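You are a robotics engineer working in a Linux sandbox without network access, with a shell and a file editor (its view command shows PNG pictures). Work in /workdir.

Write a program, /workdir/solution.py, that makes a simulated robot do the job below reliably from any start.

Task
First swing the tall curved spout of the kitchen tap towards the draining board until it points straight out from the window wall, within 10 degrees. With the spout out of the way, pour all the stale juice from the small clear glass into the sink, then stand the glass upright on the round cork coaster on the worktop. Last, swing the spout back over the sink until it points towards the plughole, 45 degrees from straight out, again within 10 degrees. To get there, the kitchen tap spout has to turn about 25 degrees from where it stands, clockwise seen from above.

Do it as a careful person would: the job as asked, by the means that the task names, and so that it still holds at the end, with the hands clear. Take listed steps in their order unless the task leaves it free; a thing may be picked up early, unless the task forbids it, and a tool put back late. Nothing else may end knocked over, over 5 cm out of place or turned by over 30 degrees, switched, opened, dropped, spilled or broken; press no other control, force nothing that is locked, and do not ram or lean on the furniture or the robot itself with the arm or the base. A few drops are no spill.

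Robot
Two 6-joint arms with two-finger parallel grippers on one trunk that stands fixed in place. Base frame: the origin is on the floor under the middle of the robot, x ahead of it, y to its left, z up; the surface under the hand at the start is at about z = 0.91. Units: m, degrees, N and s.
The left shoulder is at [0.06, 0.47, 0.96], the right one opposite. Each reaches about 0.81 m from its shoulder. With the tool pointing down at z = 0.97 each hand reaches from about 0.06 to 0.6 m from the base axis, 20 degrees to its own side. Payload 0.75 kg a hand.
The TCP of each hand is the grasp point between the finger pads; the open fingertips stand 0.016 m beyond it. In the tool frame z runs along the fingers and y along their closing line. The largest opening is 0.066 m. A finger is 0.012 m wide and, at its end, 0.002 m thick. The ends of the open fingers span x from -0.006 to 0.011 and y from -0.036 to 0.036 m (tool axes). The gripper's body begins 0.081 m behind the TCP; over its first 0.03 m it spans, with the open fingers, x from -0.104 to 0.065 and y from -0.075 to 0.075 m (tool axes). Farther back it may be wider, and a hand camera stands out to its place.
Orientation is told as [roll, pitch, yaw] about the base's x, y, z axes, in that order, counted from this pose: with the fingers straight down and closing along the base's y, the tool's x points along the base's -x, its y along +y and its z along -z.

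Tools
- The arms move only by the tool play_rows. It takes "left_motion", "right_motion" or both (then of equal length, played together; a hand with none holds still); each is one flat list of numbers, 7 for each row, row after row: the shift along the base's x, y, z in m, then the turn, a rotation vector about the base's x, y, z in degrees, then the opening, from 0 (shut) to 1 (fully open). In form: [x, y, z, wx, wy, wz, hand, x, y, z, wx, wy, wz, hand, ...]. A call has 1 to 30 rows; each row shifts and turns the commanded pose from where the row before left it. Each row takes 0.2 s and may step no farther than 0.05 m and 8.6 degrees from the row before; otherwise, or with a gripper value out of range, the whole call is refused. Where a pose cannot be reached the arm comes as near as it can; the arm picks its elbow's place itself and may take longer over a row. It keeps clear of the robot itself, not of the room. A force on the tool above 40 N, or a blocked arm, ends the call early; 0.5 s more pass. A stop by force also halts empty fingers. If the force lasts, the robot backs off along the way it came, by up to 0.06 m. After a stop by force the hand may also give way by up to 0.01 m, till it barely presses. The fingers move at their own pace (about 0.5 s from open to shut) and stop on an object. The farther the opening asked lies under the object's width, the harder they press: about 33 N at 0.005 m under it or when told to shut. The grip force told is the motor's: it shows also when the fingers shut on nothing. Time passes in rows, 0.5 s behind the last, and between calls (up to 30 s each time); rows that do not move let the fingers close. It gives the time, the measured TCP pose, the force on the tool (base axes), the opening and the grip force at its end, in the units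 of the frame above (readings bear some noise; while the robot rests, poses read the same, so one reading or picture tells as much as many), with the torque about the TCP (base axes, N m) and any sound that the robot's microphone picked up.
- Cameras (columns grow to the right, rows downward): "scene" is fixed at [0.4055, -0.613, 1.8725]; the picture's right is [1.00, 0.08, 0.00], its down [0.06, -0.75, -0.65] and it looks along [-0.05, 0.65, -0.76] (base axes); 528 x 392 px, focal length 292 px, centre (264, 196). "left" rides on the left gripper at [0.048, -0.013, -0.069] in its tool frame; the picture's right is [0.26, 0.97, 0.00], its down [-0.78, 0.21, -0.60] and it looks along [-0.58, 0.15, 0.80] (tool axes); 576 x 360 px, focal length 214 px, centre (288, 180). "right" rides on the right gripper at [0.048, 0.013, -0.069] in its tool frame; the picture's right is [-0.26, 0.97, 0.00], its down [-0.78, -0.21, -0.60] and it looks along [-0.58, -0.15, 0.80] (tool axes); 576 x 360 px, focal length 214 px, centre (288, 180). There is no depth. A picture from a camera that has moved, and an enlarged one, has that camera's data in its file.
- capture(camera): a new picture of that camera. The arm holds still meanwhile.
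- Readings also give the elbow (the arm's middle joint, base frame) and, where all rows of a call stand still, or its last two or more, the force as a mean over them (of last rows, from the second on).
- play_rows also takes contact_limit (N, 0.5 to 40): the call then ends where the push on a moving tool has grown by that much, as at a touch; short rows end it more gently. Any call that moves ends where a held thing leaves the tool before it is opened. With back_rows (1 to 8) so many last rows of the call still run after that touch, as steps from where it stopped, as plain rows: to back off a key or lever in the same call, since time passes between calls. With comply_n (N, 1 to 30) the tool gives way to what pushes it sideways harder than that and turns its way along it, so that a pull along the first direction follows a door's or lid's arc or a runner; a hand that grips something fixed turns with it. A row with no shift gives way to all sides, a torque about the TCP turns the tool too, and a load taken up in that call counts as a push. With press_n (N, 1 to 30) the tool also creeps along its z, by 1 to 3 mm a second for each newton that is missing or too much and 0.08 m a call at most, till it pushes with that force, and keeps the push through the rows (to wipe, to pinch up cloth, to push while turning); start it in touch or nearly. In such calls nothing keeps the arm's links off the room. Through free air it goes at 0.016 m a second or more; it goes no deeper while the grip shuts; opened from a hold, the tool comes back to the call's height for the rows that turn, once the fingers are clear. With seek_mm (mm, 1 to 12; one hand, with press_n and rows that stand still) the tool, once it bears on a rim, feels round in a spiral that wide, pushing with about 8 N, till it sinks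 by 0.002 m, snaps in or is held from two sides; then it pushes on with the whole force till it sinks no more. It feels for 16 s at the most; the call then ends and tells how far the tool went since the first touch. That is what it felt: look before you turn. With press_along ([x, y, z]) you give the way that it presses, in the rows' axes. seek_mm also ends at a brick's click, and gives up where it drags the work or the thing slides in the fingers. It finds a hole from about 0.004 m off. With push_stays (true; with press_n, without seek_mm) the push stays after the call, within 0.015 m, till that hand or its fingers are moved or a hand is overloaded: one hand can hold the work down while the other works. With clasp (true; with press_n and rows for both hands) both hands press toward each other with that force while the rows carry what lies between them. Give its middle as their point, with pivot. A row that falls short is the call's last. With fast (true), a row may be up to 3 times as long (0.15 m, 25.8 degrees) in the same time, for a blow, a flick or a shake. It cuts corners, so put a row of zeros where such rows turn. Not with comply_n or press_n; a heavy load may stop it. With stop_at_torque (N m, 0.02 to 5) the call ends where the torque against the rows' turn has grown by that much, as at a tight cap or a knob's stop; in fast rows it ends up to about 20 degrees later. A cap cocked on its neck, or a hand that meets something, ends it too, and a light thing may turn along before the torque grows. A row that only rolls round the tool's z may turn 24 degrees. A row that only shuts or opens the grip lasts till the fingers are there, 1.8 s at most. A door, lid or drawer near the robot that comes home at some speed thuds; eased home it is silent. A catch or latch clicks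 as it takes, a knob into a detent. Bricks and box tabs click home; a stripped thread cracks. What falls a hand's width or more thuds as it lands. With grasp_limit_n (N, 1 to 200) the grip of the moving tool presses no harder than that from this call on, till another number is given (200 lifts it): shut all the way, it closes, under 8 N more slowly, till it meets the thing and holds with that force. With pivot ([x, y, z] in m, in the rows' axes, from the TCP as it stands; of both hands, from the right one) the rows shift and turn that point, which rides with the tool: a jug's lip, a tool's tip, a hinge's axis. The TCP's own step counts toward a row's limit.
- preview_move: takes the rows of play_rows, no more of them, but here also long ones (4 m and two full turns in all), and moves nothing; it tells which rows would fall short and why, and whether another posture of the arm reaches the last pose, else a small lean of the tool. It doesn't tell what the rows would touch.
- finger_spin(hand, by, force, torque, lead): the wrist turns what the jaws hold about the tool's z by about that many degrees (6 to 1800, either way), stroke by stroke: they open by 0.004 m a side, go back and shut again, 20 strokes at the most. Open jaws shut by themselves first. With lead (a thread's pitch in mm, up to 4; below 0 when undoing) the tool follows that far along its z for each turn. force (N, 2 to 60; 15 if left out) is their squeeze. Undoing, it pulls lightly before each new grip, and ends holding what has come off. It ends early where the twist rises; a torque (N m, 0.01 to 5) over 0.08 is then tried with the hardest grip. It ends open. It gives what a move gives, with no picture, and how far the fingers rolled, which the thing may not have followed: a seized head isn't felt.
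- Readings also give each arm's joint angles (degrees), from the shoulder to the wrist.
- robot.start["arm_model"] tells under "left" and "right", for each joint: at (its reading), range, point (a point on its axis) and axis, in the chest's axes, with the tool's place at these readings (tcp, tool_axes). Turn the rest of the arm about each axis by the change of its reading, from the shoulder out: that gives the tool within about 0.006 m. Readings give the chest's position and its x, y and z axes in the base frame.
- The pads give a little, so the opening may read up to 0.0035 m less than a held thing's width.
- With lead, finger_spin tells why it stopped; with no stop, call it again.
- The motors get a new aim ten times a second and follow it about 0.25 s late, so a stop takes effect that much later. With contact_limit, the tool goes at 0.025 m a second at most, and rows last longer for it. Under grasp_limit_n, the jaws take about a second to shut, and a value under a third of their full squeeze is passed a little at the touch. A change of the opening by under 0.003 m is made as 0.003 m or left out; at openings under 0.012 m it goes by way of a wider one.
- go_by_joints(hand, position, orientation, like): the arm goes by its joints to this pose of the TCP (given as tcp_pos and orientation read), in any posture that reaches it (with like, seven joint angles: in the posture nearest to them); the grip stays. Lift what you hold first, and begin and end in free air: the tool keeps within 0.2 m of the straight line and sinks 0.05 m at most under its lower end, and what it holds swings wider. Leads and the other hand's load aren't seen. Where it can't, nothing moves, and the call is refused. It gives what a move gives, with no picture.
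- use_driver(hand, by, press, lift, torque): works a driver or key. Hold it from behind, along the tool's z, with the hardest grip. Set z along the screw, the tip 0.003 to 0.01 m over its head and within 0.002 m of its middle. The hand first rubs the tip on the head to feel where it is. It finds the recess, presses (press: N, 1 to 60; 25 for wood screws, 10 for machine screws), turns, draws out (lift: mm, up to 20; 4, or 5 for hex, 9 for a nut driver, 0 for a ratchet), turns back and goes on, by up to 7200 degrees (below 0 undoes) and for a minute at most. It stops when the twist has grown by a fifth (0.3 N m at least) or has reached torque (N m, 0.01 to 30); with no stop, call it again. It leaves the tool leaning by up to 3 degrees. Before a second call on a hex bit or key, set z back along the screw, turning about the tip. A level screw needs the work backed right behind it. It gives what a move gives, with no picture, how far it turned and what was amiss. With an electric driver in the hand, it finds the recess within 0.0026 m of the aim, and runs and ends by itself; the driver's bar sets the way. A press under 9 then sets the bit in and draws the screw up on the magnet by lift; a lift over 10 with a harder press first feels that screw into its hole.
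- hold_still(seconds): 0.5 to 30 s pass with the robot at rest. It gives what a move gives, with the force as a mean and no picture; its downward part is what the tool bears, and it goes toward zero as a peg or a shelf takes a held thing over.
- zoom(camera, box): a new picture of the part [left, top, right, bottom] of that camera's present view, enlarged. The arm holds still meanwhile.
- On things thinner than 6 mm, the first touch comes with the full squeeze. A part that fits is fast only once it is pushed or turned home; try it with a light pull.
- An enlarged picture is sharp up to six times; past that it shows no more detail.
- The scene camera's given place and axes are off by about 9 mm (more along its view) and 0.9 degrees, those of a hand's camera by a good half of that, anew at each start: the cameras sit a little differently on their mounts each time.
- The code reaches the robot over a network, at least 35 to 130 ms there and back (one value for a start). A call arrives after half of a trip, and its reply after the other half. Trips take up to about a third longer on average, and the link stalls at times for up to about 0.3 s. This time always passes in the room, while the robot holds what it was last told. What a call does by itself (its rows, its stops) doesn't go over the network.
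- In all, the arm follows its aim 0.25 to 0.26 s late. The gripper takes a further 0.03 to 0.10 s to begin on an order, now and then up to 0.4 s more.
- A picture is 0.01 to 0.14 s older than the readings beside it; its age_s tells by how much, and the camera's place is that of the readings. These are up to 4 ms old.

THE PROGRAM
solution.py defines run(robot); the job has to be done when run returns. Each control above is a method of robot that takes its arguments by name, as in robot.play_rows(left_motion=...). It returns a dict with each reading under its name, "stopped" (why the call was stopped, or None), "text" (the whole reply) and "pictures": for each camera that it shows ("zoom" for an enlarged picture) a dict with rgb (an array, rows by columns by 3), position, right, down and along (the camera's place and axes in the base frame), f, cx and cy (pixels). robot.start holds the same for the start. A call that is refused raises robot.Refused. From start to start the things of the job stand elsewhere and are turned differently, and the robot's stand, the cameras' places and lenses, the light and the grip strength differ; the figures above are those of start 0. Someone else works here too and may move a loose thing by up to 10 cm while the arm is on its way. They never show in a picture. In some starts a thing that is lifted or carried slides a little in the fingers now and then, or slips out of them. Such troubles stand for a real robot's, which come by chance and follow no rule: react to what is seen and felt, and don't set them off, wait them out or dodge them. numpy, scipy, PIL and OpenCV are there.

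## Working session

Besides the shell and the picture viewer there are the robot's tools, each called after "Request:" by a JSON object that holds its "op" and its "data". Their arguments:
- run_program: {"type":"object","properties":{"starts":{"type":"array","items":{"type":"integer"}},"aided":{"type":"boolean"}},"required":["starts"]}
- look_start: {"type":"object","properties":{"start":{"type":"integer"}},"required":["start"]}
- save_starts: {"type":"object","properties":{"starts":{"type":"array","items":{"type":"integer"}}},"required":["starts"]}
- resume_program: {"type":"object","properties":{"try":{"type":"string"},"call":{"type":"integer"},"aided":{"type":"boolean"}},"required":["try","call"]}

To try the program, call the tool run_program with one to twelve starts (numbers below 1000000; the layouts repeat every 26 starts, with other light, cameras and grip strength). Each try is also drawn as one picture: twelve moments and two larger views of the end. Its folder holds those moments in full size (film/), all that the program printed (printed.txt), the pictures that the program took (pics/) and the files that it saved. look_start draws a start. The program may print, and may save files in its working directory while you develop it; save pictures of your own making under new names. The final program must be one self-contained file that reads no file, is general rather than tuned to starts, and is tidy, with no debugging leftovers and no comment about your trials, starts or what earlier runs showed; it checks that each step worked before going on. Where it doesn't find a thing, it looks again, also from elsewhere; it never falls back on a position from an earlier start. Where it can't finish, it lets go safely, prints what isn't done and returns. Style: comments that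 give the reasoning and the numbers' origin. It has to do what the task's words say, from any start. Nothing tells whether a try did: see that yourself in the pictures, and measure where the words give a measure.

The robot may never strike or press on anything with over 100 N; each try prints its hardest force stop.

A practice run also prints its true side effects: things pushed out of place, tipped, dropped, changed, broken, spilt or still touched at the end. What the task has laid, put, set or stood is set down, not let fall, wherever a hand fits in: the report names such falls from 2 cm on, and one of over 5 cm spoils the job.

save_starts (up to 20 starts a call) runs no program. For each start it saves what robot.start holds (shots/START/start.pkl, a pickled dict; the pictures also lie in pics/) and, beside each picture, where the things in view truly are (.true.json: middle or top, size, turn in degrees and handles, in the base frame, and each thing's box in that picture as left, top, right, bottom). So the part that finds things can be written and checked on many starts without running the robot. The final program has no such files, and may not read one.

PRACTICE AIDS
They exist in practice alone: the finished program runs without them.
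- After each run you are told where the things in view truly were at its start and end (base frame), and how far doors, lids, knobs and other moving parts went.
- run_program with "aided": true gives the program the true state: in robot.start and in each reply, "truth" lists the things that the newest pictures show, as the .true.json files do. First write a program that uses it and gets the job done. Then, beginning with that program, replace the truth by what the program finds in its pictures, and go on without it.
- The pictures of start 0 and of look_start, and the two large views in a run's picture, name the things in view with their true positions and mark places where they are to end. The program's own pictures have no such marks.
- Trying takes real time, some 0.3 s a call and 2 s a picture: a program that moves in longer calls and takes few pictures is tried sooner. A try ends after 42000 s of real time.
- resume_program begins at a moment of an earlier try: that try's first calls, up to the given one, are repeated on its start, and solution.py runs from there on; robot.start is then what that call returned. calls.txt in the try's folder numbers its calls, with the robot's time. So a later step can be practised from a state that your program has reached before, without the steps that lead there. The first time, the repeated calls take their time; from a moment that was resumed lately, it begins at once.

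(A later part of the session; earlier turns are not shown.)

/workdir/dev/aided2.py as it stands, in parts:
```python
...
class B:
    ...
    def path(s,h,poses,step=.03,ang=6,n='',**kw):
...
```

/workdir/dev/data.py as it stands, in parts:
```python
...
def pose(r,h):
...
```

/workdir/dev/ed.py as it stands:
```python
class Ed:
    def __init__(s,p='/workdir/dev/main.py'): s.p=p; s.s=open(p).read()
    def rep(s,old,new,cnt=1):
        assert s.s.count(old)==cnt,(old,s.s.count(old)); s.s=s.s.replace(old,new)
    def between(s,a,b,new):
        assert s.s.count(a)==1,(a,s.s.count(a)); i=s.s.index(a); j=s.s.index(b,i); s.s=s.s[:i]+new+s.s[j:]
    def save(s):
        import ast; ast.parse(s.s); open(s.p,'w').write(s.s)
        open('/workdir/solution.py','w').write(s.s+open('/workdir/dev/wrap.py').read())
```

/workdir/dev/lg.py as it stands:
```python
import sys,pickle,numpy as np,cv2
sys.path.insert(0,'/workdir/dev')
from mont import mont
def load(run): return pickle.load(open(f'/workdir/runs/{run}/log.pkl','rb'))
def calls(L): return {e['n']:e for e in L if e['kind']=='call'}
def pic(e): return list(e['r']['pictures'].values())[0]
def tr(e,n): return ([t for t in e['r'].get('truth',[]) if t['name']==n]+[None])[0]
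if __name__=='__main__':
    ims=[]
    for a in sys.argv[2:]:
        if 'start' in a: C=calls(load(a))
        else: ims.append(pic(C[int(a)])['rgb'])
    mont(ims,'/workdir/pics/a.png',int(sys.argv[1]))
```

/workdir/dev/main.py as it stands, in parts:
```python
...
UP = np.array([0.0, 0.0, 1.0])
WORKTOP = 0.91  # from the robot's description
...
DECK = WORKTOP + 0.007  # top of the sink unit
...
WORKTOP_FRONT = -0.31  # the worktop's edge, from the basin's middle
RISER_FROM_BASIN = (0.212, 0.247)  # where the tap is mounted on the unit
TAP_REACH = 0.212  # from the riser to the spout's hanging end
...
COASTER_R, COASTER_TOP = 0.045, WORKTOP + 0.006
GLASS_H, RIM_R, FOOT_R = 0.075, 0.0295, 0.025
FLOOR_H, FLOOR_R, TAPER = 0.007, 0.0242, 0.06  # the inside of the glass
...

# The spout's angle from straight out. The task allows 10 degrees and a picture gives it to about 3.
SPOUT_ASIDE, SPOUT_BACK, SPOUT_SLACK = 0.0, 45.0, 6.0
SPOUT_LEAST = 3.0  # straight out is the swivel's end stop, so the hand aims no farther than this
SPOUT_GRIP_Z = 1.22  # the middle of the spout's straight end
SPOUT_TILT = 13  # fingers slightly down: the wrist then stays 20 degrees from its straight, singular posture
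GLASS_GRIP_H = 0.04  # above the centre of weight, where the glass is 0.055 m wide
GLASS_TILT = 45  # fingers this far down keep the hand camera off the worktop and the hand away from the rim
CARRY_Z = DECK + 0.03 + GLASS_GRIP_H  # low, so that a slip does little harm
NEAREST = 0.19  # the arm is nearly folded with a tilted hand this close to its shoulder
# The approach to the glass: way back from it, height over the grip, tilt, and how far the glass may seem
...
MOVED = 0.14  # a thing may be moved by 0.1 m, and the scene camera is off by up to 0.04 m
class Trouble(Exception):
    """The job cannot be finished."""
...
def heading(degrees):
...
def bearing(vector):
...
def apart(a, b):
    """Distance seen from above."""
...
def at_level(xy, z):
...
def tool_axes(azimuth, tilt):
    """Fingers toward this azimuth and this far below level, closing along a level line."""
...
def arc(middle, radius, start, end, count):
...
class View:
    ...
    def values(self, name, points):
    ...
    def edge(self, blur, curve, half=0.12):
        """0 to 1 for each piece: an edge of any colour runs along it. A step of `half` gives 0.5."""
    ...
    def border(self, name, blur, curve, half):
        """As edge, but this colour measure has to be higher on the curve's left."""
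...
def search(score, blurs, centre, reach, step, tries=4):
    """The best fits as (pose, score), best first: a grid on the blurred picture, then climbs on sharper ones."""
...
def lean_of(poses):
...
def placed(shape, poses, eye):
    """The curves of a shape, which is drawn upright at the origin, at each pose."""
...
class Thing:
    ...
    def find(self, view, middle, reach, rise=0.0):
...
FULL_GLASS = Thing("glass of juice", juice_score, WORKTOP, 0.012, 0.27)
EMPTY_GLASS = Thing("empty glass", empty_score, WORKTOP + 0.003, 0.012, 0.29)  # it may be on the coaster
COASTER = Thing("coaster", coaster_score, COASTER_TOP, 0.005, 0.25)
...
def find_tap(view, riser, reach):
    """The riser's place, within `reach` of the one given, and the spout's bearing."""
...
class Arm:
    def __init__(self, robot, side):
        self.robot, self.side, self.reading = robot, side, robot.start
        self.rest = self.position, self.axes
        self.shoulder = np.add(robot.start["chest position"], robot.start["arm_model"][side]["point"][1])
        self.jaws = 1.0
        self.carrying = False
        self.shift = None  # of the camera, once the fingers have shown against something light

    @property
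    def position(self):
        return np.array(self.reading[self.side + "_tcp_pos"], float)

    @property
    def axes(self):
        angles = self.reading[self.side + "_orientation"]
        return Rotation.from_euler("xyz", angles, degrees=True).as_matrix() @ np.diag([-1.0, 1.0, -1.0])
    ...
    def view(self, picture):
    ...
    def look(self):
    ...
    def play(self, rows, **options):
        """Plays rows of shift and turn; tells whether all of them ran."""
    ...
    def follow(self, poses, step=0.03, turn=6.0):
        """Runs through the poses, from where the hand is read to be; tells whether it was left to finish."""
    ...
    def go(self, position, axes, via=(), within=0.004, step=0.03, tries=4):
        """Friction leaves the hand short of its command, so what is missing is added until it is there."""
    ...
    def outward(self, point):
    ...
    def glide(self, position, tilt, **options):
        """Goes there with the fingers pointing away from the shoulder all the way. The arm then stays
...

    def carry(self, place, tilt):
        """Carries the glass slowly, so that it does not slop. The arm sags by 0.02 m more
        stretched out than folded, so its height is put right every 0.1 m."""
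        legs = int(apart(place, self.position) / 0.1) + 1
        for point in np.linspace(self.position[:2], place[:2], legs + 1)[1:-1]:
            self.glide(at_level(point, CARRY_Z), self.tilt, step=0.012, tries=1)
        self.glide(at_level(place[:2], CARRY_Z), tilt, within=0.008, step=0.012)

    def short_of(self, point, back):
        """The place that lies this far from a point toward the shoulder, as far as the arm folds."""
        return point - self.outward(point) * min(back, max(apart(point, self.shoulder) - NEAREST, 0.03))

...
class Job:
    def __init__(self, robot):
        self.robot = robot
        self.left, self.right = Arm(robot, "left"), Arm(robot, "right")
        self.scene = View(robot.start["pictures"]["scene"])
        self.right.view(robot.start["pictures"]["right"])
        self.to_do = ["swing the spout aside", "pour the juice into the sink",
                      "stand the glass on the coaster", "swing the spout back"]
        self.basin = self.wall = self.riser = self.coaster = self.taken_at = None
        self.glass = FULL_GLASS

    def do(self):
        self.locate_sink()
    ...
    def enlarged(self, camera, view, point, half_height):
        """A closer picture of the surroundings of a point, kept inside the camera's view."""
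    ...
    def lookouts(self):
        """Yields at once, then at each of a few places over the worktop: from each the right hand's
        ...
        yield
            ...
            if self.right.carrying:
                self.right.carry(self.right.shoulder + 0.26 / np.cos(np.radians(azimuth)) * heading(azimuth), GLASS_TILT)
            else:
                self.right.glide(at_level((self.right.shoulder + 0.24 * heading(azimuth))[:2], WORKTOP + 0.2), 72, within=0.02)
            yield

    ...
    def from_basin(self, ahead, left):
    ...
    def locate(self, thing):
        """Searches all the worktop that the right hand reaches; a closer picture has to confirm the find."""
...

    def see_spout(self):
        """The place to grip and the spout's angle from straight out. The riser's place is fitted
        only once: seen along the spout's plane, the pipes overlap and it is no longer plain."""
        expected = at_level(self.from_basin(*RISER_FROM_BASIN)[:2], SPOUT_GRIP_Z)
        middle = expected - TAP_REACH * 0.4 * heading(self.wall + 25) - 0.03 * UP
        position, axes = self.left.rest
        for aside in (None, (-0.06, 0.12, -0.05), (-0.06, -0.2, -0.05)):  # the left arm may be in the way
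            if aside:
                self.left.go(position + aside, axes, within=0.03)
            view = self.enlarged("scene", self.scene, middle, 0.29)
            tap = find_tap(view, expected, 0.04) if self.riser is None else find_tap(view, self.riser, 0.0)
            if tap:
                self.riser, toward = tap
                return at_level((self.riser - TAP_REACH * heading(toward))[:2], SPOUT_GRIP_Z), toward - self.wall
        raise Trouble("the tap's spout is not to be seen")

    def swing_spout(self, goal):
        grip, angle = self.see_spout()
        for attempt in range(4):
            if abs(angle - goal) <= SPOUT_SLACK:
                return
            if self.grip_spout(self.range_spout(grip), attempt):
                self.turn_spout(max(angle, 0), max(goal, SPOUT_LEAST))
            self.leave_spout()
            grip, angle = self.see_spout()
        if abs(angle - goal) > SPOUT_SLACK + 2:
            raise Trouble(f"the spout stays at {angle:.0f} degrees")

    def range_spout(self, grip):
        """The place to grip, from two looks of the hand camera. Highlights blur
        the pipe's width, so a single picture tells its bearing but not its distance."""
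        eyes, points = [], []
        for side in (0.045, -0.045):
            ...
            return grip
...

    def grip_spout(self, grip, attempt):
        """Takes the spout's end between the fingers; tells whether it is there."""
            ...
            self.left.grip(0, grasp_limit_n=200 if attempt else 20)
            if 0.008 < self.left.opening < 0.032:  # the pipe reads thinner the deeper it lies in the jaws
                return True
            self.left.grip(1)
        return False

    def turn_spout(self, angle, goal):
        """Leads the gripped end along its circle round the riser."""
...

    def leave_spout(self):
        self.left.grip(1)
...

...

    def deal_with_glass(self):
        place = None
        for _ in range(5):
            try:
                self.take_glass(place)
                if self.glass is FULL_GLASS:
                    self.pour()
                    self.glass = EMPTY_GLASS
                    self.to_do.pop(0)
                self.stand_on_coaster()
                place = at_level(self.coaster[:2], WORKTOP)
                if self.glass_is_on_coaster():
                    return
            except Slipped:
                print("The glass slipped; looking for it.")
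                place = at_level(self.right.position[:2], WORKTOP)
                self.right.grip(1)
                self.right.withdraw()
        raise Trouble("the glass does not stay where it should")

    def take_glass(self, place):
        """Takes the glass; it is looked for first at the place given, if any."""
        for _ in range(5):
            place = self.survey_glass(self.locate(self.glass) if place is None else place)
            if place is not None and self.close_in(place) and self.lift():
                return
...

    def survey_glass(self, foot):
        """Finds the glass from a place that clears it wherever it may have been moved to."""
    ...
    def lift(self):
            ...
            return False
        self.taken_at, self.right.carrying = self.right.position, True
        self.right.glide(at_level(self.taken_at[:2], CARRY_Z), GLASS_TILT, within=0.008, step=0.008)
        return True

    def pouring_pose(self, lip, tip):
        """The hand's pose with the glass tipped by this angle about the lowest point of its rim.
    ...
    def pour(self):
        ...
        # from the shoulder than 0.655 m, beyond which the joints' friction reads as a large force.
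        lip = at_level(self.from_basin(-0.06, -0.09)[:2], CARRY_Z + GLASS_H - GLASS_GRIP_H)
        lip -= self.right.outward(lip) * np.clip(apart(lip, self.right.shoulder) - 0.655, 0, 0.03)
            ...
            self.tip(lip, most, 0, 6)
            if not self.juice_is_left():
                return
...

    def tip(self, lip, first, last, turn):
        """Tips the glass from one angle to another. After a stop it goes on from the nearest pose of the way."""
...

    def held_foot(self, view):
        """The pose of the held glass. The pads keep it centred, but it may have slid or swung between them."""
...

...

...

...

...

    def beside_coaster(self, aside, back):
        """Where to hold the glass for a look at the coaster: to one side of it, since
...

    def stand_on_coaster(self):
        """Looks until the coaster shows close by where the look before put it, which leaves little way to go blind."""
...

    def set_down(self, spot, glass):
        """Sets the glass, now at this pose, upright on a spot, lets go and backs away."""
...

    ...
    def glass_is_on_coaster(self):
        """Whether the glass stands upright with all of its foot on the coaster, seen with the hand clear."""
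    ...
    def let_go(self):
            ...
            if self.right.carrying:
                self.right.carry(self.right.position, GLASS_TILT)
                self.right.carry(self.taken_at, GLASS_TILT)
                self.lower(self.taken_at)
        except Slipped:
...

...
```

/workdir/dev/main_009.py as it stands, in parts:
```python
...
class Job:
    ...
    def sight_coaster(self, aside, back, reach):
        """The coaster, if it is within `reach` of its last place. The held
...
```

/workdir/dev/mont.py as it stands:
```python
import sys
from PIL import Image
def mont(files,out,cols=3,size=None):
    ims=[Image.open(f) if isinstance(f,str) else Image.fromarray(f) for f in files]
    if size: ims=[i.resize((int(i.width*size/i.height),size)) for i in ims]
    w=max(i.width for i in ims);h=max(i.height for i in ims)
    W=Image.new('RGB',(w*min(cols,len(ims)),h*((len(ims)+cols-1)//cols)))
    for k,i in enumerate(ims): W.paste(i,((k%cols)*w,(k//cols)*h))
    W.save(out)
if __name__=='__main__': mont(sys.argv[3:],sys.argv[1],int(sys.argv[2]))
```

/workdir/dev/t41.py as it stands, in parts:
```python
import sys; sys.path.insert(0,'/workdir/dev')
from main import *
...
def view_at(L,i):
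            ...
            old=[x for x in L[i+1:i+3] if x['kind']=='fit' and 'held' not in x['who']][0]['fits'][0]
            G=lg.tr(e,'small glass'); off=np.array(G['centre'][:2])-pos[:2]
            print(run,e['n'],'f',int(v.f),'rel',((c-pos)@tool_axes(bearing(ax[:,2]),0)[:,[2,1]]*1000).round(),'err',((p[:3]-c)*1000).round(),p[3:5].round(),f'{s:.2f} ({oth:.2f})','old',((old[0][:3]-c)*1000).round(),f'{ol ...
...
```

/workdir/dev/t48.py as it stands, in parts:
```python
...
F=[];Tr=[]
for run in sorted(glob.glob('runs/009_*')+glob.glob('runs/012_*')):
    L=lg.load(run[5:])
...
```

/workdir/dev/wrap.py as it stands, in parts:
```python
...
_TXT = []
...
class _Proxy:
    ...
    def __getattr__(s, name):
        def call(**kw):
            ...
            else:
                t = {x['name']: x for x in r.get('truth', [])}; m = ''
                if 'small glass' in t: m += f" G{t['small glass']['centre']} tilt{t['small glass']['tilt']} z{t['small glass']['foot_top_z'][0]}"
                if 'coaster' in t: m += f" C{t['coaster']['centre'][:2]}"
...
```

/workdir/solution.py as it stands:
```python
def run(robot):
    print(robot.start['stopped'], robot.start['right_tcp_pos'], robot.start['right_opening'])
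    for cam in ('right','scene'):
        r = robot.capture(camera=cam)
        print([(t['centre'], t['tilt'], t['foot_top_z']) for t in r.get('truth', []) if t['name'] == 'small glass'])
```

```bash
cd /workdir && cat > dev/t50.py <<'E'
import sys,glob; sys.path.insert(0,'/workdir/dev')
from main import *
import lg
from t41 import view_at
np.set_printoptions(suppress=True,precision=2,linewidth=200)
def held(view,position,axes,W):
    across=axes[:,1]; ahead=np.cross(across,UP)
    def pose_of(slides):
        grip = position + slides[:, :1] * ahead + slides[:, 1:2] * UP
        poses = np.column_stack([grip, slides[:, 2:] * across[:2], np.full(len(slides), 0.04)])
        poses[:, :3] -= GLASS_GRIP_H * lean_of(poses)[..., 2]
        return poses
    def score(slides,blur):
        poses=pose_of(slides)
        floor,rim,right,left=placed(empty_shape,poses,view.eye)
        s=W[0]*view.border('pale',blur,floor,0.06).mean(1)+W[1]*view.edge(blur,floor,0.06).mean(1)+W[2]*view.edge(blur,rim,0.06).mean(1)+W[3]*(view.edge(blur,right,0.06).mean(1)+view.edge(blur,left,0.06).mean(1))/2
        return s/sum(W[:4])-W[4]*((slides/(0.016,0.016,24))**2).sum(1)
    f=search(score,(4,2,1.2),(0,0,0),(0.016,0.016,24),(0.002,0.002,4),5)
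    return f,pose_of(f[0][0][None])[0]
Ws=eval(sys.argv[1]); R=[[] for _ in Ws]
for run in sorted(glob.glob('runs/009_*')+glob.glob('runs/012_*')):
    L=lg.load(run[5:]); k=0
    for i,e in enumerate(L):
        if e['kind']=='call' and e['name']=='capture' and e['kw']['camera']=='right' and ('juice_is' in e['who'] or 'stand_on' in e['who']) and 'locate' not in e['who'] and k<3:
            k+=1; v,pos,ax=view_at(L,i); G=lg.tr(e,'small glass')
            for W,r in zip(Ws,R):
                f,p=held(v,pos,ax,W); c=p[:3]+0.0375*lean_of(p)[:,2]; d=(c-G['centre'])@tool_axes(bearing(ax[:,2]),0)[:,[2,0]]*(1000,-1000)
                r.append((run[6:]+':'+str(e['n'])+('j' if 'juice' in e['who'] else ''),*d.round(),round(abs(f[0][0][2])-G['tilt']),round(f[0][1],2)))
for W,r in zip(Ws,R):
    a=np.array([x[1:] for x in r if '13:' not in x[0]]); print(W,len(a),'mean',a.mean(0).round(2),'sd',a.std(0).round(2),'min',np.sort(a[:,3])[:4])
    print('   ',' '.join(f"{x[0].replace('_start','/')}({x[1]:.0f},{x[2]:.0f},{x[3]},{x[4]})" for x in r if max(abs(x[1]),abs(x[2]))>9 or abs(x[3])>7 or ('13:' in x[0])))
E
(python dev/t50.py "[(2,0,1,1,0.0),(2,0,1,1,0.05),(2,0,1,1,0.1)]" > /tmp/a.txt &  python dev/t50.py "[(1,1,1,1,0.05),(1,2,1,2,0.05),(1,1,0,1,0.05)]" > /tmp/b.txt; wait); cat /tmp/a.txt /tmp/b.txt
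```

```text
(2, 0, 1, 1, 0.0) 48 mean [ 1.38 -0.15  2.65  0.42] sd [5.31 7.5  4.88 0.04] min [0.3  0.32 0.32 0.36]
    09/15:44j(10,-5,1,0.4) 09/15:47(15,-9,0,0.4) 09/15:50(2,-8,8,0.41) 09/2:46(-12,8,5,0.39) 09/25:48j(5,-13,15,0.41) 12/12:46j(4,-17,9,0.36) 12/13:53j(23,18,-22,0.27) 12/13:57(29,11,-8,0.27) 12/13:60(19,30,-24,0.26) 12/17:47(-2,10,6,0.32) 12/19:48(12,-13,15,0.38) 12/20:46j(12,-2,-4,0.42) 12/20:51(-2,0,11,0.39) 12/22:54(13,7,13,0.37) 12/23:50(11,-13,2,0.43) 12/9:45j(-4,20,3,0.32) 12/9:52(-6,25,10,0.3)
(2, 0, 1, 1, 0.05) 48 mean [1.06 1.12 1.33 0.41] sd [3.59 6.44 3.42 0.06] min [0.26 0.27 0.27 0.28]
    12/13:53j(23,18,-22,0.22) 12/13:57(26,26,-26,0.24) 12/13:60(24,26,-29,0.21) 12/9:45j(10,13,5,0.27) 12/9:50(4,26,8,0.28) 12/9:52(16,26,7,0.26)
(2, 0, 1, 1, 0.1) 48 mean [0.71 2.35 0.31 0.4 ] sd [2.83 7.56 3.3  0.06] min [0.25 0.25 0.25 0.26]
    12/13:53j(27,33,-27,0.19) 12/13:57(31,25,-23,0.2) 12/13:60(27,26,-26,0.2) 12/17:43j(7,14,1,0.25) 12/17:47(-1,19,-4,0.27) 12/9:45j(2,19,9,0.25) 12/9:50(3,27,-6,0.26) 12/9:52(9,29,7,0.25)
(1, 1, 1, 1, 0.05) 48 mean [0.96 1.96 0.9  0.46] sd [3.43 7.29 3.81 0.06] min [0.3  0.31 0.32 0.33]
    12/13:53j(28,34,-25,0.23) 12/13:57(26,26,-26,0.27) 12/13:60(42,32,-11,0.25) 12/17:47(-1,19,-4,0.32) 12/22:54(10,6,16,0.39) 12/9:45j(10,13,5,0.31) 12/9:50(9,27,8,0.33) 12/9:52(10,29,8,0.3)
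(1, 2, 1, 2, 0.05) 48 mean [0.19 1.54 0.48 0.52] sd [2.58 6.42 3.01 0.07] min [0.33 0.34 0.36 0.43]
    12/13:53j(34,25,-21,0.27) 12/13:57(45,33,-19,0.28) 12/13:60(42,32,-11,0.3) 12/17:47(-1,19,-4,0.36) 12/9:50(9,27,8,0.34) 12/9:52(0,18,4,0.33)
(1, 1, 0, 1, 0.05) 48 mean [-0.15  1.4   0.21  0.53] sd [2.46 5.84 3.07 0.08] min [0.29 0.3  0.34 0.39]
    12/13:53j(33,25,-21,0.25) 12/13:57(38,37,-19,0.27) 12/13:60(39,38,-20,0.28) 12/14:52(1,-6,9,0.52) 12/17:47(-1,19,-4,0.34) 12/9:45j(-2,18,1,0.39) 12/9:52(5,18,-7,0.3)
```

```bash
cd /workdir && python - <<'E'
import sys,glob; sys.path.insert(0,'/workdir/dev')
from main import *
import lg,data
for run in sorted(glob.glob('runs/009_*')+glob.glob('runs/012_*')):
    L=lg.load(run[5:]); out=[]; ops=[]
    for i,e in enumerate(L):
        if e['kind']!='call': continue
        if 'right_tcp_pos' in e['r'] and e['name']=='play_rows': st=e['r']
        if e['name']=='play_rows' and 'right_motion' in e['kw'] and 0.04<st['right_opening']<0.06 and 'lower' not in e['who']:
            o=round(st['right_opening']*1000,1)
            if not ops or abs(o-ops[-1][0])>0.3: ops.append((o,e['who'].split('/')[-1][:3]))
        if e['name']=='capture' and e['kw']['camera']=='right' and ('juice_is' in e['who'] or 'stand_on' in e['who']) and 'locate' not in e['who'] and len(out)<2:
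            pos,ax=data.pose(st,'right'); G=lg.tr(e,'small glass'); d=(np.array(G['centre'])-pos)@tool_axes(bearing(ax[:,2]),0)[:,[2,0]]*(1000,-1000)
            out.append(f"({d[0]:.0f},{d[1]:.0f},t{G['tilt']})")
    print(run[6:],*out,' '.join(f'{a}{b}' for a,b in ops))
E
sed -i 's/(0.016,0.016,24))\*\*2/(0.025,0.025,30))**2/; s/(0,0,0),(0.016,0.016,24),(0.002,0.002,4),5)/(-0.006,-0.01,0),(0.024,0.028,35),(0.002,0.002,5),6)/' dev/t50.py; (python dev/t50.py "[(1,2,1,2,0.03),(1,2,1,2,0.06)]" > /tmp/a.txt &  python dev/t50.py "[(1,1,0,1,0.04),(1,2,0.5,3,0.04)]" > /tmp/b.txt; wait); cat /tmp/a.txt /tmp/b.txt
```

```text
09_start15 (-4,2,t5) (-8,3,t3) 51.6gri 50.9tip 50.4sig
09_start2 (-2,-5,t5) (-1,-8,t1) 54.5gri 53.6tip
09_start21 (-6,-6,t6) (-5,-7,t1) 51.1gri
09_start25 (-2,-1,t1) (-2,-1,t11) 51.8gri 51.4pou 50.8sig
09_start5 (-4,-5,t5) (-2,-5,t1) 51.7gri 51.4set 51.7gri
09_start9 (0,7,t8) (-1,9,t13) 51.1gri 50.8tip 50.4pou 49.7tip 50.9gri
12_start12 (4,0,t4) (3,3,t1) 54.4gri
12_start13 (-35,-28,t34) (-33,-30,t29) 52.2gri 53.2car 52.5tip 52.0tip 52.5gri
12_start14 (-2,-1,t4) (-0,-3,t1) 51.3gri
12_start17 (-9,-23,t3) (-7,-23,t5) 53.8gri 55.4lif 54.6lif 53.8car 53.0tip 52.6tip
12_start18 (3,2,t5) (2,3,t1) 55.0gri 54.6tip 54.3car
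12_start19 (0,-6,t5) (0,-5,t0) 53.0gri
12_start20 (4,-11,t5) (5,-10,t0) 55.2gri
12_start22 (1,-4,t5) (-2,-3,t2) 55.1gri 53.4car
12_start23 (0,-4,t5) (2,-3,t1) 53.7gri 53.4car
12_start24 (-5,-0,t4) (-4,-1,t2) 53.0gri 52.2tip 51.0tip
12_start5 (-4,-4,t5) (-2,-4,t1) 51.6gri
12_start9 (-11,-28,t1) (-7,-28,t7) 51.1gri 52.9lif
(1, 2, 1, 2, 0.03) 48 mean [ 0.4  -0.12  0.6   0.53] sd [3.26 3.76 3.63 0.05] min [0.42 0.43 0.44 0.45]
    12/13:53j(50,16,-17,0.31) 12/13:57(26,26,-27,0.3) 12/13:60(42,32,-11,0.34) 12/20:51(10,-5,9,0.43) 12/22:54(10,6,16,0.44)
(1, 2, 1, 2, 0.06) 48 mean [-0.08 -0.02  0.1   0.53] sd [2.5  3.57 2.58 0.05] min [0.41 0.42 0.42 0.44]
    12/13:53j(28,34,-25,0.28) 12/13:57(40,37,-21,0.28) 12/13:60(42,32,-11,0.32)
(1, 1, 0, 1, 0.04) 48 mean [-0.23  0.15  1.15  0.54] sd [2.71 4.04 3.04 0.07] min [0.38 0.4  0.45 0.46]
    09/25:51(5,-12,7,0.48) 12/13:53j(44,14,-27,0.27) 12/13:57(38,37,-19,0.29) 12/13:60(40,38,-21,0.32) 12/14:52(1,-6,9,0.53) 12/22:54(-3,1,8,0.4)
(1, 2, 0.5, 3, 0.04) 48 mean [-0.75  0.31  0.62  0.58] sd [2.44 4.01 3.55 0.06] min [0.45 0.46 0.47 0.47]
    09/9:51(-1,-1,14,0.56) 12/13:53j(44,14,-27,0.34) 12/13:57(41,34,-16,0.32) 12/13:60(43,33,-16,0.32) 12/20:51(2,-0,15,0.47)
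```

```bash
cd /workdir && cat > dev/t51.py <<'E'
src=open('dev/t50.py').read()
exec(src.split('Ws=eval')[0])
Ws=eval(sys.argv[1]); R=[[] for _ in Ws]; rng=np.random.default_rng(0)
for run in sorted(glob.glob('runs/009_*')+glob.glob('runs/012_*')):
    L=lg.load(run[5:]); g=[i for i,e in enumerate(L) if e['kind']=='call' and 'lift' in e['who']][0]
    i=[k for k in range(g) if L[k]['kind']=='call' and L[k]['name']=='capture'][-1]
    v,pos,ax=view_at(L,i); q=L[i+1]['fits'][0][0]; grip=q[:3]+0.04*lean_of(q)[:,2]
    for dz in (0,0.022):
      for W,r in zip(Ws,R):
        f,p=held(v,grip+dz*UP,ax,W); d=(p[:3]+0.04*lean_of(p)[:,2]-grip)@tool_axes(bearing(ax[:,2]),0)[:,[2,0]]*(1000,-1000)
        r.append((run[6:]+f':{dz}',*d.round(),round(f[0][0][2]),round(f[0][1],2)))
for W,r in zip(Ws,R):
    a=np.array([x[1:] for x in r]); print(W,len(a),'mean',a.mean(0).round(2),'sd',a.std(0).round(2),'min',np.sort(a[:,3])[:4])
    print('   ',' '.join(f"{x[0].replace('_start','/')}({x[1]:.0f},{x[2]:.0f},{x[3]},{x[4]})" for x in r if max(abs(x[1]),abs(x[2]))>9 or abs(x[3])>10))
E
(python dev/t50.py "[(0,2,1,2,0.06),(0,2,1,3,0.05)]" > /tmp/a.txt &  python dev/t51.py "[(0,2,1,2,0.06),(1,2,1,2,0.06),(0,2,1,3,0.05)]" > /tmp/b.txt; wait); cat /tmp/a.txt /tmp/b.txt
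```

```text
(0, 2, 1, 2, 0.06) 48 mean [-0.83  0.46  0.58  0.57] sd [2.67 3.54 2.77 0.06] min [0.45 0.45 0.49 0.5 ]
    09/9:51(-2,-5,10,0.54) 12/13:53j(50,16,-17,0.35) 12/13:57(26,26,-27,0.34) 12/13:60(42,32,-11,0.37) 12/20:53(-2,1,8,0.45)
(0, 2, 1, 3, 0.05) 48 mean [-0.62  0.81  0.29  0.59] sd [2.96 3.79 2.12 0.06] min [0.46 0.47 0.52 0.53]
    12/13:53j(47,5,-27,0.37) 12/13:57(41,34,-16,0.34) 12/13:60(42,32,-11,0.41)
(0, 2, 1, 2, 0.06) 36 mean [ 0.36 12.42  2.14  0.48] sd [ 4.78 19.37  6.91  0.04] min [0.39 0.4  0.41 0.42]
    09/15:0.022(-5,33,0,0.49) 09/2:0.022(-5,33,-3,0.5) 09/21:0(1,-23,-3,0.41) 09/21:0.022(-6,33,-3,0.54) 09/25:0(9,-17,19,0.48) 09/25:0.022(2,28,7,0.55) 09/5:0(-7,4,-12,0.39) 09/5:0.022(-3,32,0,0.48) 09/9:0.022(-1,30,9,0.53) 12/12:0.022(4,31,2,0.4) 12/13:0(3,-21,10,0.43) 12/13:0.022(4,28,9,0.55) 12/14:0.022(5,27,12,0.51) 12/17:0.022(6,34,5,0.47) 12/18:0.022(-4,31,1,0.48) 12/19:0(3,-19,1,0.42) 12/19:0.022(9,28,19,0.54) 12/20:0.022(-7,33,-2,0.43) 12/22:0(3,-18,1,0.43) 12/22:0.022(-0,31,0,0.48) 12/23:0.022(8,28,-2,0.54) 12/24:0.022(3,28,11,0.51) 12/5:0.022(-9,34,-2,0.44) 12/9:0.022(-1,29,9,0.53)
(1, 2, 1, 2, 0.06) 36 mean [ 1.14 11.47  3.    0.44] sd [ 4.24 20.37  7.08  0.06] min [0.36 0.36 0.37 0.37]
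    09/15:0.022(-5,33,0,0.48) 09/2:0(7,-12,0,0.38) 09/2:0.022(-5,33,-2,0.47) 09/21:0(10,-16,17,0.41) 09/21:0.022(-6,32,-3,0.52) 09/25:0(9,-17,19,0.45) 09/25:0.022(1,31,0,0.51) 09/5:0.022(-3,32,-1,0.48) 09/9:0(1,-20,4,0.41) 09/9:0.022(-1,30,8,0.49) 12/12:0.022(5,31,2,0.37) 12/13:0(5,-15,22,0.4) 12/13:0.022(4,28,9,0.51) 12/14:0.022(6,27,12,0.48) 12/17:0.022(5,34,5,0.44) 12/18:0.022(-0,30,2,0.53) 12/19:0(5,-14,20,0.39) 12/19:0.022(-1,31,0,0.56) 12/20:0.022(-7,33,-2,0.4) 12/22:0.022(-0,31,0,0.51) 12/23:0.022(2,29,-1,0.56) 12/24:0.022(-4,33,-2,0.5) 12/5:0.022(-4,33,-1,0.45) 12/9:0(1,-20,4,0.39) 12/9:0.022(-1,29,9,0.48)
(0, 2, 1, 3, 0.05) 36 mean [ 0.11  7.42 -0.22  0.5 ] sd [ 5.31 14.91  8.46  0.04] min [0.42 0.42 0.44 0.45]
    09/2:0.022(-6,33,-2,0.48) 09/21:0(3,-2,-14,0.44) 09/21:0.022(-6,32,-3,0.54) 09/25:0.022(1,31,0,0.5) 09/9:0(1,-20,4,0.51) 09/9:0.022(-1,30,9,0.53) 12/12:0.022(1,-3,-12,0.42) 12/13:0.022(4,28,9,0.55) 12/17:0.022(6,34,5,0.45) 12/19:0(-21,8,-28,0.47) 12/19:0.022(8,27,18,0.53) 12/20:0.022(-6,16,-12,0.42) 12/23:0.022(7,25,13,0.55) 12/24:0.022(3,28,11,0.5) 12/9:0.022(-1,29,9,0.53)
```

```bash
cd /workdir && python - <<'E'
import sys; sys.path.insert(0,'dev')
from ed import Ed
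e=Ed()
e.rep('''# The spout's angle from straight out. The task allows 10 degrees and a picture gives it to about 3.
SPOUT_ASIDE, SPOUT_BACK, SPOUT_SLACK = 0.0, 45.0, 6.0
''','''# The spout's angle from straight out, from the task. It allows 10 degrees; the angle is known to about 3.
SPOUT_FIRST, SPOUT_ASIDE, SPOUT_BACK, SPOUT_SLACK = 25.0, 0.0, 45.0, 6.0
''')
e.rep('''CARRY_Z = DECK + 0.03 + GLASS_GRIP_H  # low, so that a slip does little harm
''','''CARRY_LEVEL = DECK + 0.03  # of the glass's foot: low, so that a slip does little harm
''')
e.rep('''        self.carrying = False
        self.shift = None''','''        self.carrying = False
        self.hang = self.width = None  # how far a held glass reaches under the TCP, and the opening then
        self.shift = None''')
e.rep('''            self.carrying = False
            raise Slipped
        return not self.reading["stopped"]
''','''            self.carrying = False
            raise Slipped
        if self.carrying and self.opening > self.width + 0.0004:
            # The glass widens upward: sliding down by 0.02 m, it pushes the jaws about 0.001 m apart.
            self.holds(self.hang + 20 * (self.opening - self.width))
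        return not self.reading["stopped"]

    def holds(self, hang):
        self.carrying, self.hang, self.width = True, float(np.clip(hang, GLASS_GRIP_H, GLASS_H)), self.opening
''')
e.between('''    def carry(self, place, tilt):''','''    def short_of(''','''    def carry(self, place, tilt=GLASS_TILT):
        """Carries the glass slowly, so that it does not slop. The height is put right every
        0.06 m: the glass may slide, and the arm sags by 0.02 m more stretched out than folded."""
        legs = int(apart(place, self.position) / 0.06) + 1
        for point in np.linspace(self.position[:2], place[:2], legs + 1)[1:-1]:
            self.glide(at_level(point, CARRY_LEVEL + self.hang), self.tilt, step=0.012, tries=1)
        self.glide(at_level(place[:2], CARRY_LEVEL + self.hang), tilt, within=0.008, step=0.012)

''')
e.rep('''heading(azimuth), GLASS_TILT)
            else:''','''heading(azimuth))
            else:''')
e.rep('''        self.glass = FULL_GLASS

''','''        self.spout, self.glass = SPOUT_FIRST, FULL_GLASS

''')
e.between('''    def see_spout(self):''','''    def range_spout(''','''    def see_spout(self):
        """The place to grip; also checks the spout's angle. The riser's place is fitted only
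        once: seen along the spout's plane, the pipes overlap and it is no longer plain."""
        expected = at_level(self.from_basin(*RISER_FROM_BASIN)[:2], SPOUT_GRIP_Z)
        middle = expected - TAP_REACH * 0.4 * heading(self.wall + 25) - 0.03 * UP
        position, axes = self.left.rest
        for aside in (None, (-0.06, 0.12, -0.05), (-0.06, -0.2, -0.05)):  # the left arm may be in the way
            if aside:
                self.left.go(position + aside, axes, within=0.03)
            view = self.enlarged("scene", self.scene, middle, 0.29)
            tap = find_tap(view, expected, 0.04) if self.riser is None else find_tap(view, self.riser, 0.0)
            if tap:
                self.riser, toward = tap
                # The picture may be 7 degrees off, so it overrules the hand's travel only well beyond that.
                surprise = toward - self.wall - self.spout
                self.spout += surprise * (1 if abs(surprise) > 11 else 0.35)
                return at_level((self.riser - TAP_REACH * heading(toward))[:2], SPOUT_GRIP_Z)
        raise Trouble("the tap's spout is not to be seen")

    def swing_spout(self, goal):
        grip = self.see_spout()
        for attempt in range(4):
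            if abs(self.spout - goal) <= SPOUT_SLACK:
                return
            if self.grip_spout(self.range_spout(grip), attempt):
                self.turn_spout(max(goal, SPOUT_LEAST))
            self.leave_spout()
            grip = self.see_spout()
        if abs(self.spout - goal) > SPOUT_SLACK + 2:
            raise Trouble(f"the spout stays at {self.spout:.0f} degrees")

''')
e.rep('''            if 0.008 < self.left.opening < 0.032:  # the pipe reads thinner the deeper it lies in the jaws
                return True
''','''            if self.holds_spout():
                return True
''')
e.between('''    def turn_spout(''','''    def leave_spout(''','''    def holds_spout(self):
        return 0.008 < self.left.opening < 0.032  # the pipe reads thinner the deeper it lies in the jaws

    def turn_spout(self, goal):
        """Leads the gripped end along its circle round the riser."""
        angles = np.linspace(max(self.spout, 0), goal, int(abs(goal - self.spout) / 4) + 2)
        riser, axes = self.left.position + TAP_REACH * heading(self.wall + angles[0]), tool_axes(self.wall, SPOUT_TILT)
        way = riser - TAP_REACH * heading(self.wall + angles[1:])
        if self.left.follow([(point, axes) for point in way], step=0.008):
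            # The hand trails. That is made up once and along the circle only, so as not to strain the tap.
            along = heading(self.wall + goal + 90)
            self.left.play([np.r_[along * np.clip((way[-1] - self.left.position) @ along, -0.016, 0.016) / 2, 0, 0, 0]] * 2)
        if self.holds_spout():
            self.spout = bearing(riser - self.left.position) - self.wall

''')
e.between('''    def deal_with_glass(''','''    def take_glass(''','''    def deal_with_glass(self):
        place = None
        for _ in range(6):
            try:
                self.take_glass(place)
                if self.glass is FULL_GLASS:
                    self.pour()
                    self.glass = EMPTY_GLASS
                    self.to_do.pop(0)
                place = self.stand_glass()
                if apart(place, self.coaster) < COASTER_R and self.glass_is_on_coaster():
                    return
            except Slipped:
                print("The glass slipped; looking for it.")
                place = self.right.position
                # The shut fingers may be in the glass's mouth, so they rise before they open.
                self.right.go(place + 0.07 * UP, self.right.axes, within=0.02, step=0.012)
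                self.right.grip(1)
        raise Trouble("the glass does not stay where it should")

''')
e.rep('''            place = self.survey_glass(self.locate(self.glass) if place is None else place)
''','''            place = self.survey_glass(self.locate(self.glass) if place is None else at_level(place[:2], WORKTOP))
''')
e.rep('''        self.taken_at, self.right.carrying = self.right.position, True
        self.right.glide(at_level(self.taken_at[:2], CARRY_Z), GLASS_TILT, within=0.008, step=0.008)
''','''        self.taken_at = self.right.position
        self.right.holds(GLASS_GRIP_H)
        self.right.carry(self.taken_at)
''')
e.between('''        lip = at_level(self.from_basin(-0.06, -0.09)[:2]''','''    def tip(self''','''        lip = self.from_basin(-0.06, -0.09)
        lip -= self.right.outward(lip) * np.clip(apart(lip, self.right.shoulder) - 0.655, 0, 0.03)
        self.right.carry(self.pouring_pose(lip, 0)[0])
        lip[2] = CARRY_LEVEL + self.right.hang + GLASS_H - GLASS_GRIP_H
        for most in (120, 130):
            self.tip(lip, 0, most, 3.5)
            self.right.play(np.zeros((12, 6)))  # lets the last drops fall over the basin
            self.tip(lip, most, 0, 6)
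            if not self.juice_is_left():
                return
        raise Trouble("juice stays in the glass")

''')
e.between('''    def held_foot(''','''    def beside_coaster(''','''    def held_glass(self, view):
        """The pose of the held, emptied glass, and whether it shows plainly. The pads keep it centred,
        but it may have slid or swung between them. It is taken to have done so as little as possible."""
        position, across = self.right.position, self.right.axes[:, 1]
        ahead = np.cross(across, UP)

        def pose_of(slides):
            grip = position + slides[:, :1] * ahead + slides[:, 1:2] * UP
            poses = np.column_stack([grip, slides[:, 2:] * across[:2], np.zeros(len(slides))])
            poses[:, :3] -= GLASS_GRIP_H * lean_of(poses)[..., 2]
            return poses

        def score(slides, blur):
            # From this close the floor and the sides are plain; the rim is lost among the window's edges.
            curves = placed(empty_shape, pose_of(slides), view.eye)
            floor, rim, right, left = (view.edge(blur, curve, 0.06).mean(1) for curve in curves)
            pale = view.border("pale", blur, curves[0], 0.06).mean(1)
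            return (2 * floor + pale + rim + right + left) / 6 - 0.06 * ((slides / (0.025, 0.025, 30)) ** 2).sum(1)

        best, value = search(score, (4, 2, 1.2), (-0.006, -0.01, 0), (0.024, 0.028, 35), (0.002, 0.002, 5), 6)[0]
        if value < 0.36:  # what the background alone gives
            return pose_of(np.array([[0, GLASS_GRIP_H - self.right.hang, 0]]))[0], False
        glass = pose_of(best[None])[0]
        self.right.holds(position[2] - glass[2])
        return glass, True

    def juice_is_left(self):
        """Whether the floor of the upright glass is covered; single drops are not."""
        view = self.right.look()
        floor = self.held_glass(view)[0][None, :3] + (FLOOR_H + 0.001) * UP
        points = np.hstack([arc(floor, FLOOR_R * share, 0, 360, 25) for share in (0.3, 0.6, 0.9)])
        return (view.values("juice", points) > 0.75).mean() > 0.25

''')
e.between('''    def stand_on_coaster(''','''    def set_down(''','''    def sight_coaster(self):
        """Looks until the coaster shows close by where the look before put it, which leaves little way to go blind."""
        near = (0.07, 0.05)  # on the left: the camera is turned to the right, and has the whole coaster in view
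        offset, farther = near, itertools.cycle([(0.1, 0.09), (-0.08, 0.11)])
        for _ in range(8):
            self.right.carry(self.beside_coaster(*offset))
            view = self.right.look()
            pose = COASTER.find(view, self.coaster, MOVED, rise=0.015)
            if pose is None:
                self.coaster, offset = self.locate(COASTER), next(farther)
                continue
            shift, self.coaster = apart(pose, self.coaster), at_level(pose[:2], COASTER_TOP)
            if offset == near and shift < 0.018:
                return view
            offset = near
        raise Trouble("the coaster does not show beside the glass")

    def stand_glass(self):
        """Stands the glass on the coaster, and tells where it is. If it has slid out of the camera's
        sight, it is stood on bare worktop instead, well away from the edge, to be taken anew."""
        glass, plain = self.held_glass(self.sight_coaster())
        spot = self.coaster
        if not plain and self.right.hang > GLASS_GRIP_H + 0.01:
            along = (self.coaster - self.basin) @ heading(self.wall + 90)
            spot = at_level(self.from_basin(WORKTOP_FRONT + 0.16, along - 0.15)[:2], WORKTOP)
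        self.set_down(spot, glass)
        return spot

''')
e.rep('''                self.right.carry(self.right.position, GLASS_TILT)
                self.right.carry(self.taken_at, GLASS_TILT)
''','''                self.right.carry(self.right.position)
                self.right.carry(self.taken_at)
''')
e.save()
E
grep -n "CARRY_Z\|held_foot\|stand_on_coaster" dev/main.py; python -m pyflakes dev/main.py 2>/dev/null; sed -i "s/m = f\" S{t\['kitchen tap spout'\]\['now'\]}\"/m = f\" S{t['kitchen tap spout']['now']}\"/" dev/wrap.py; python - <<'E'
p='/workdir/dev/wrap.py'; s=open(p).read()
s=s.replace('''            else:
                t = {x['name']''','''                if r['stopped'] and 'left the tool' in r['stopped']:
                    q = s._r.capture(camera='scene'); _TXT.append('     after slip ' + str([(x['centre'], x['tilt']) for x in q.get('truth', []) if x['name'] == 'small glass']))
            else:
                t = {x['name']''')
open(p,'w').write(s)
E
cat dev/main.py dev/wrap.py > solution.py
```

```text
(no output)
```

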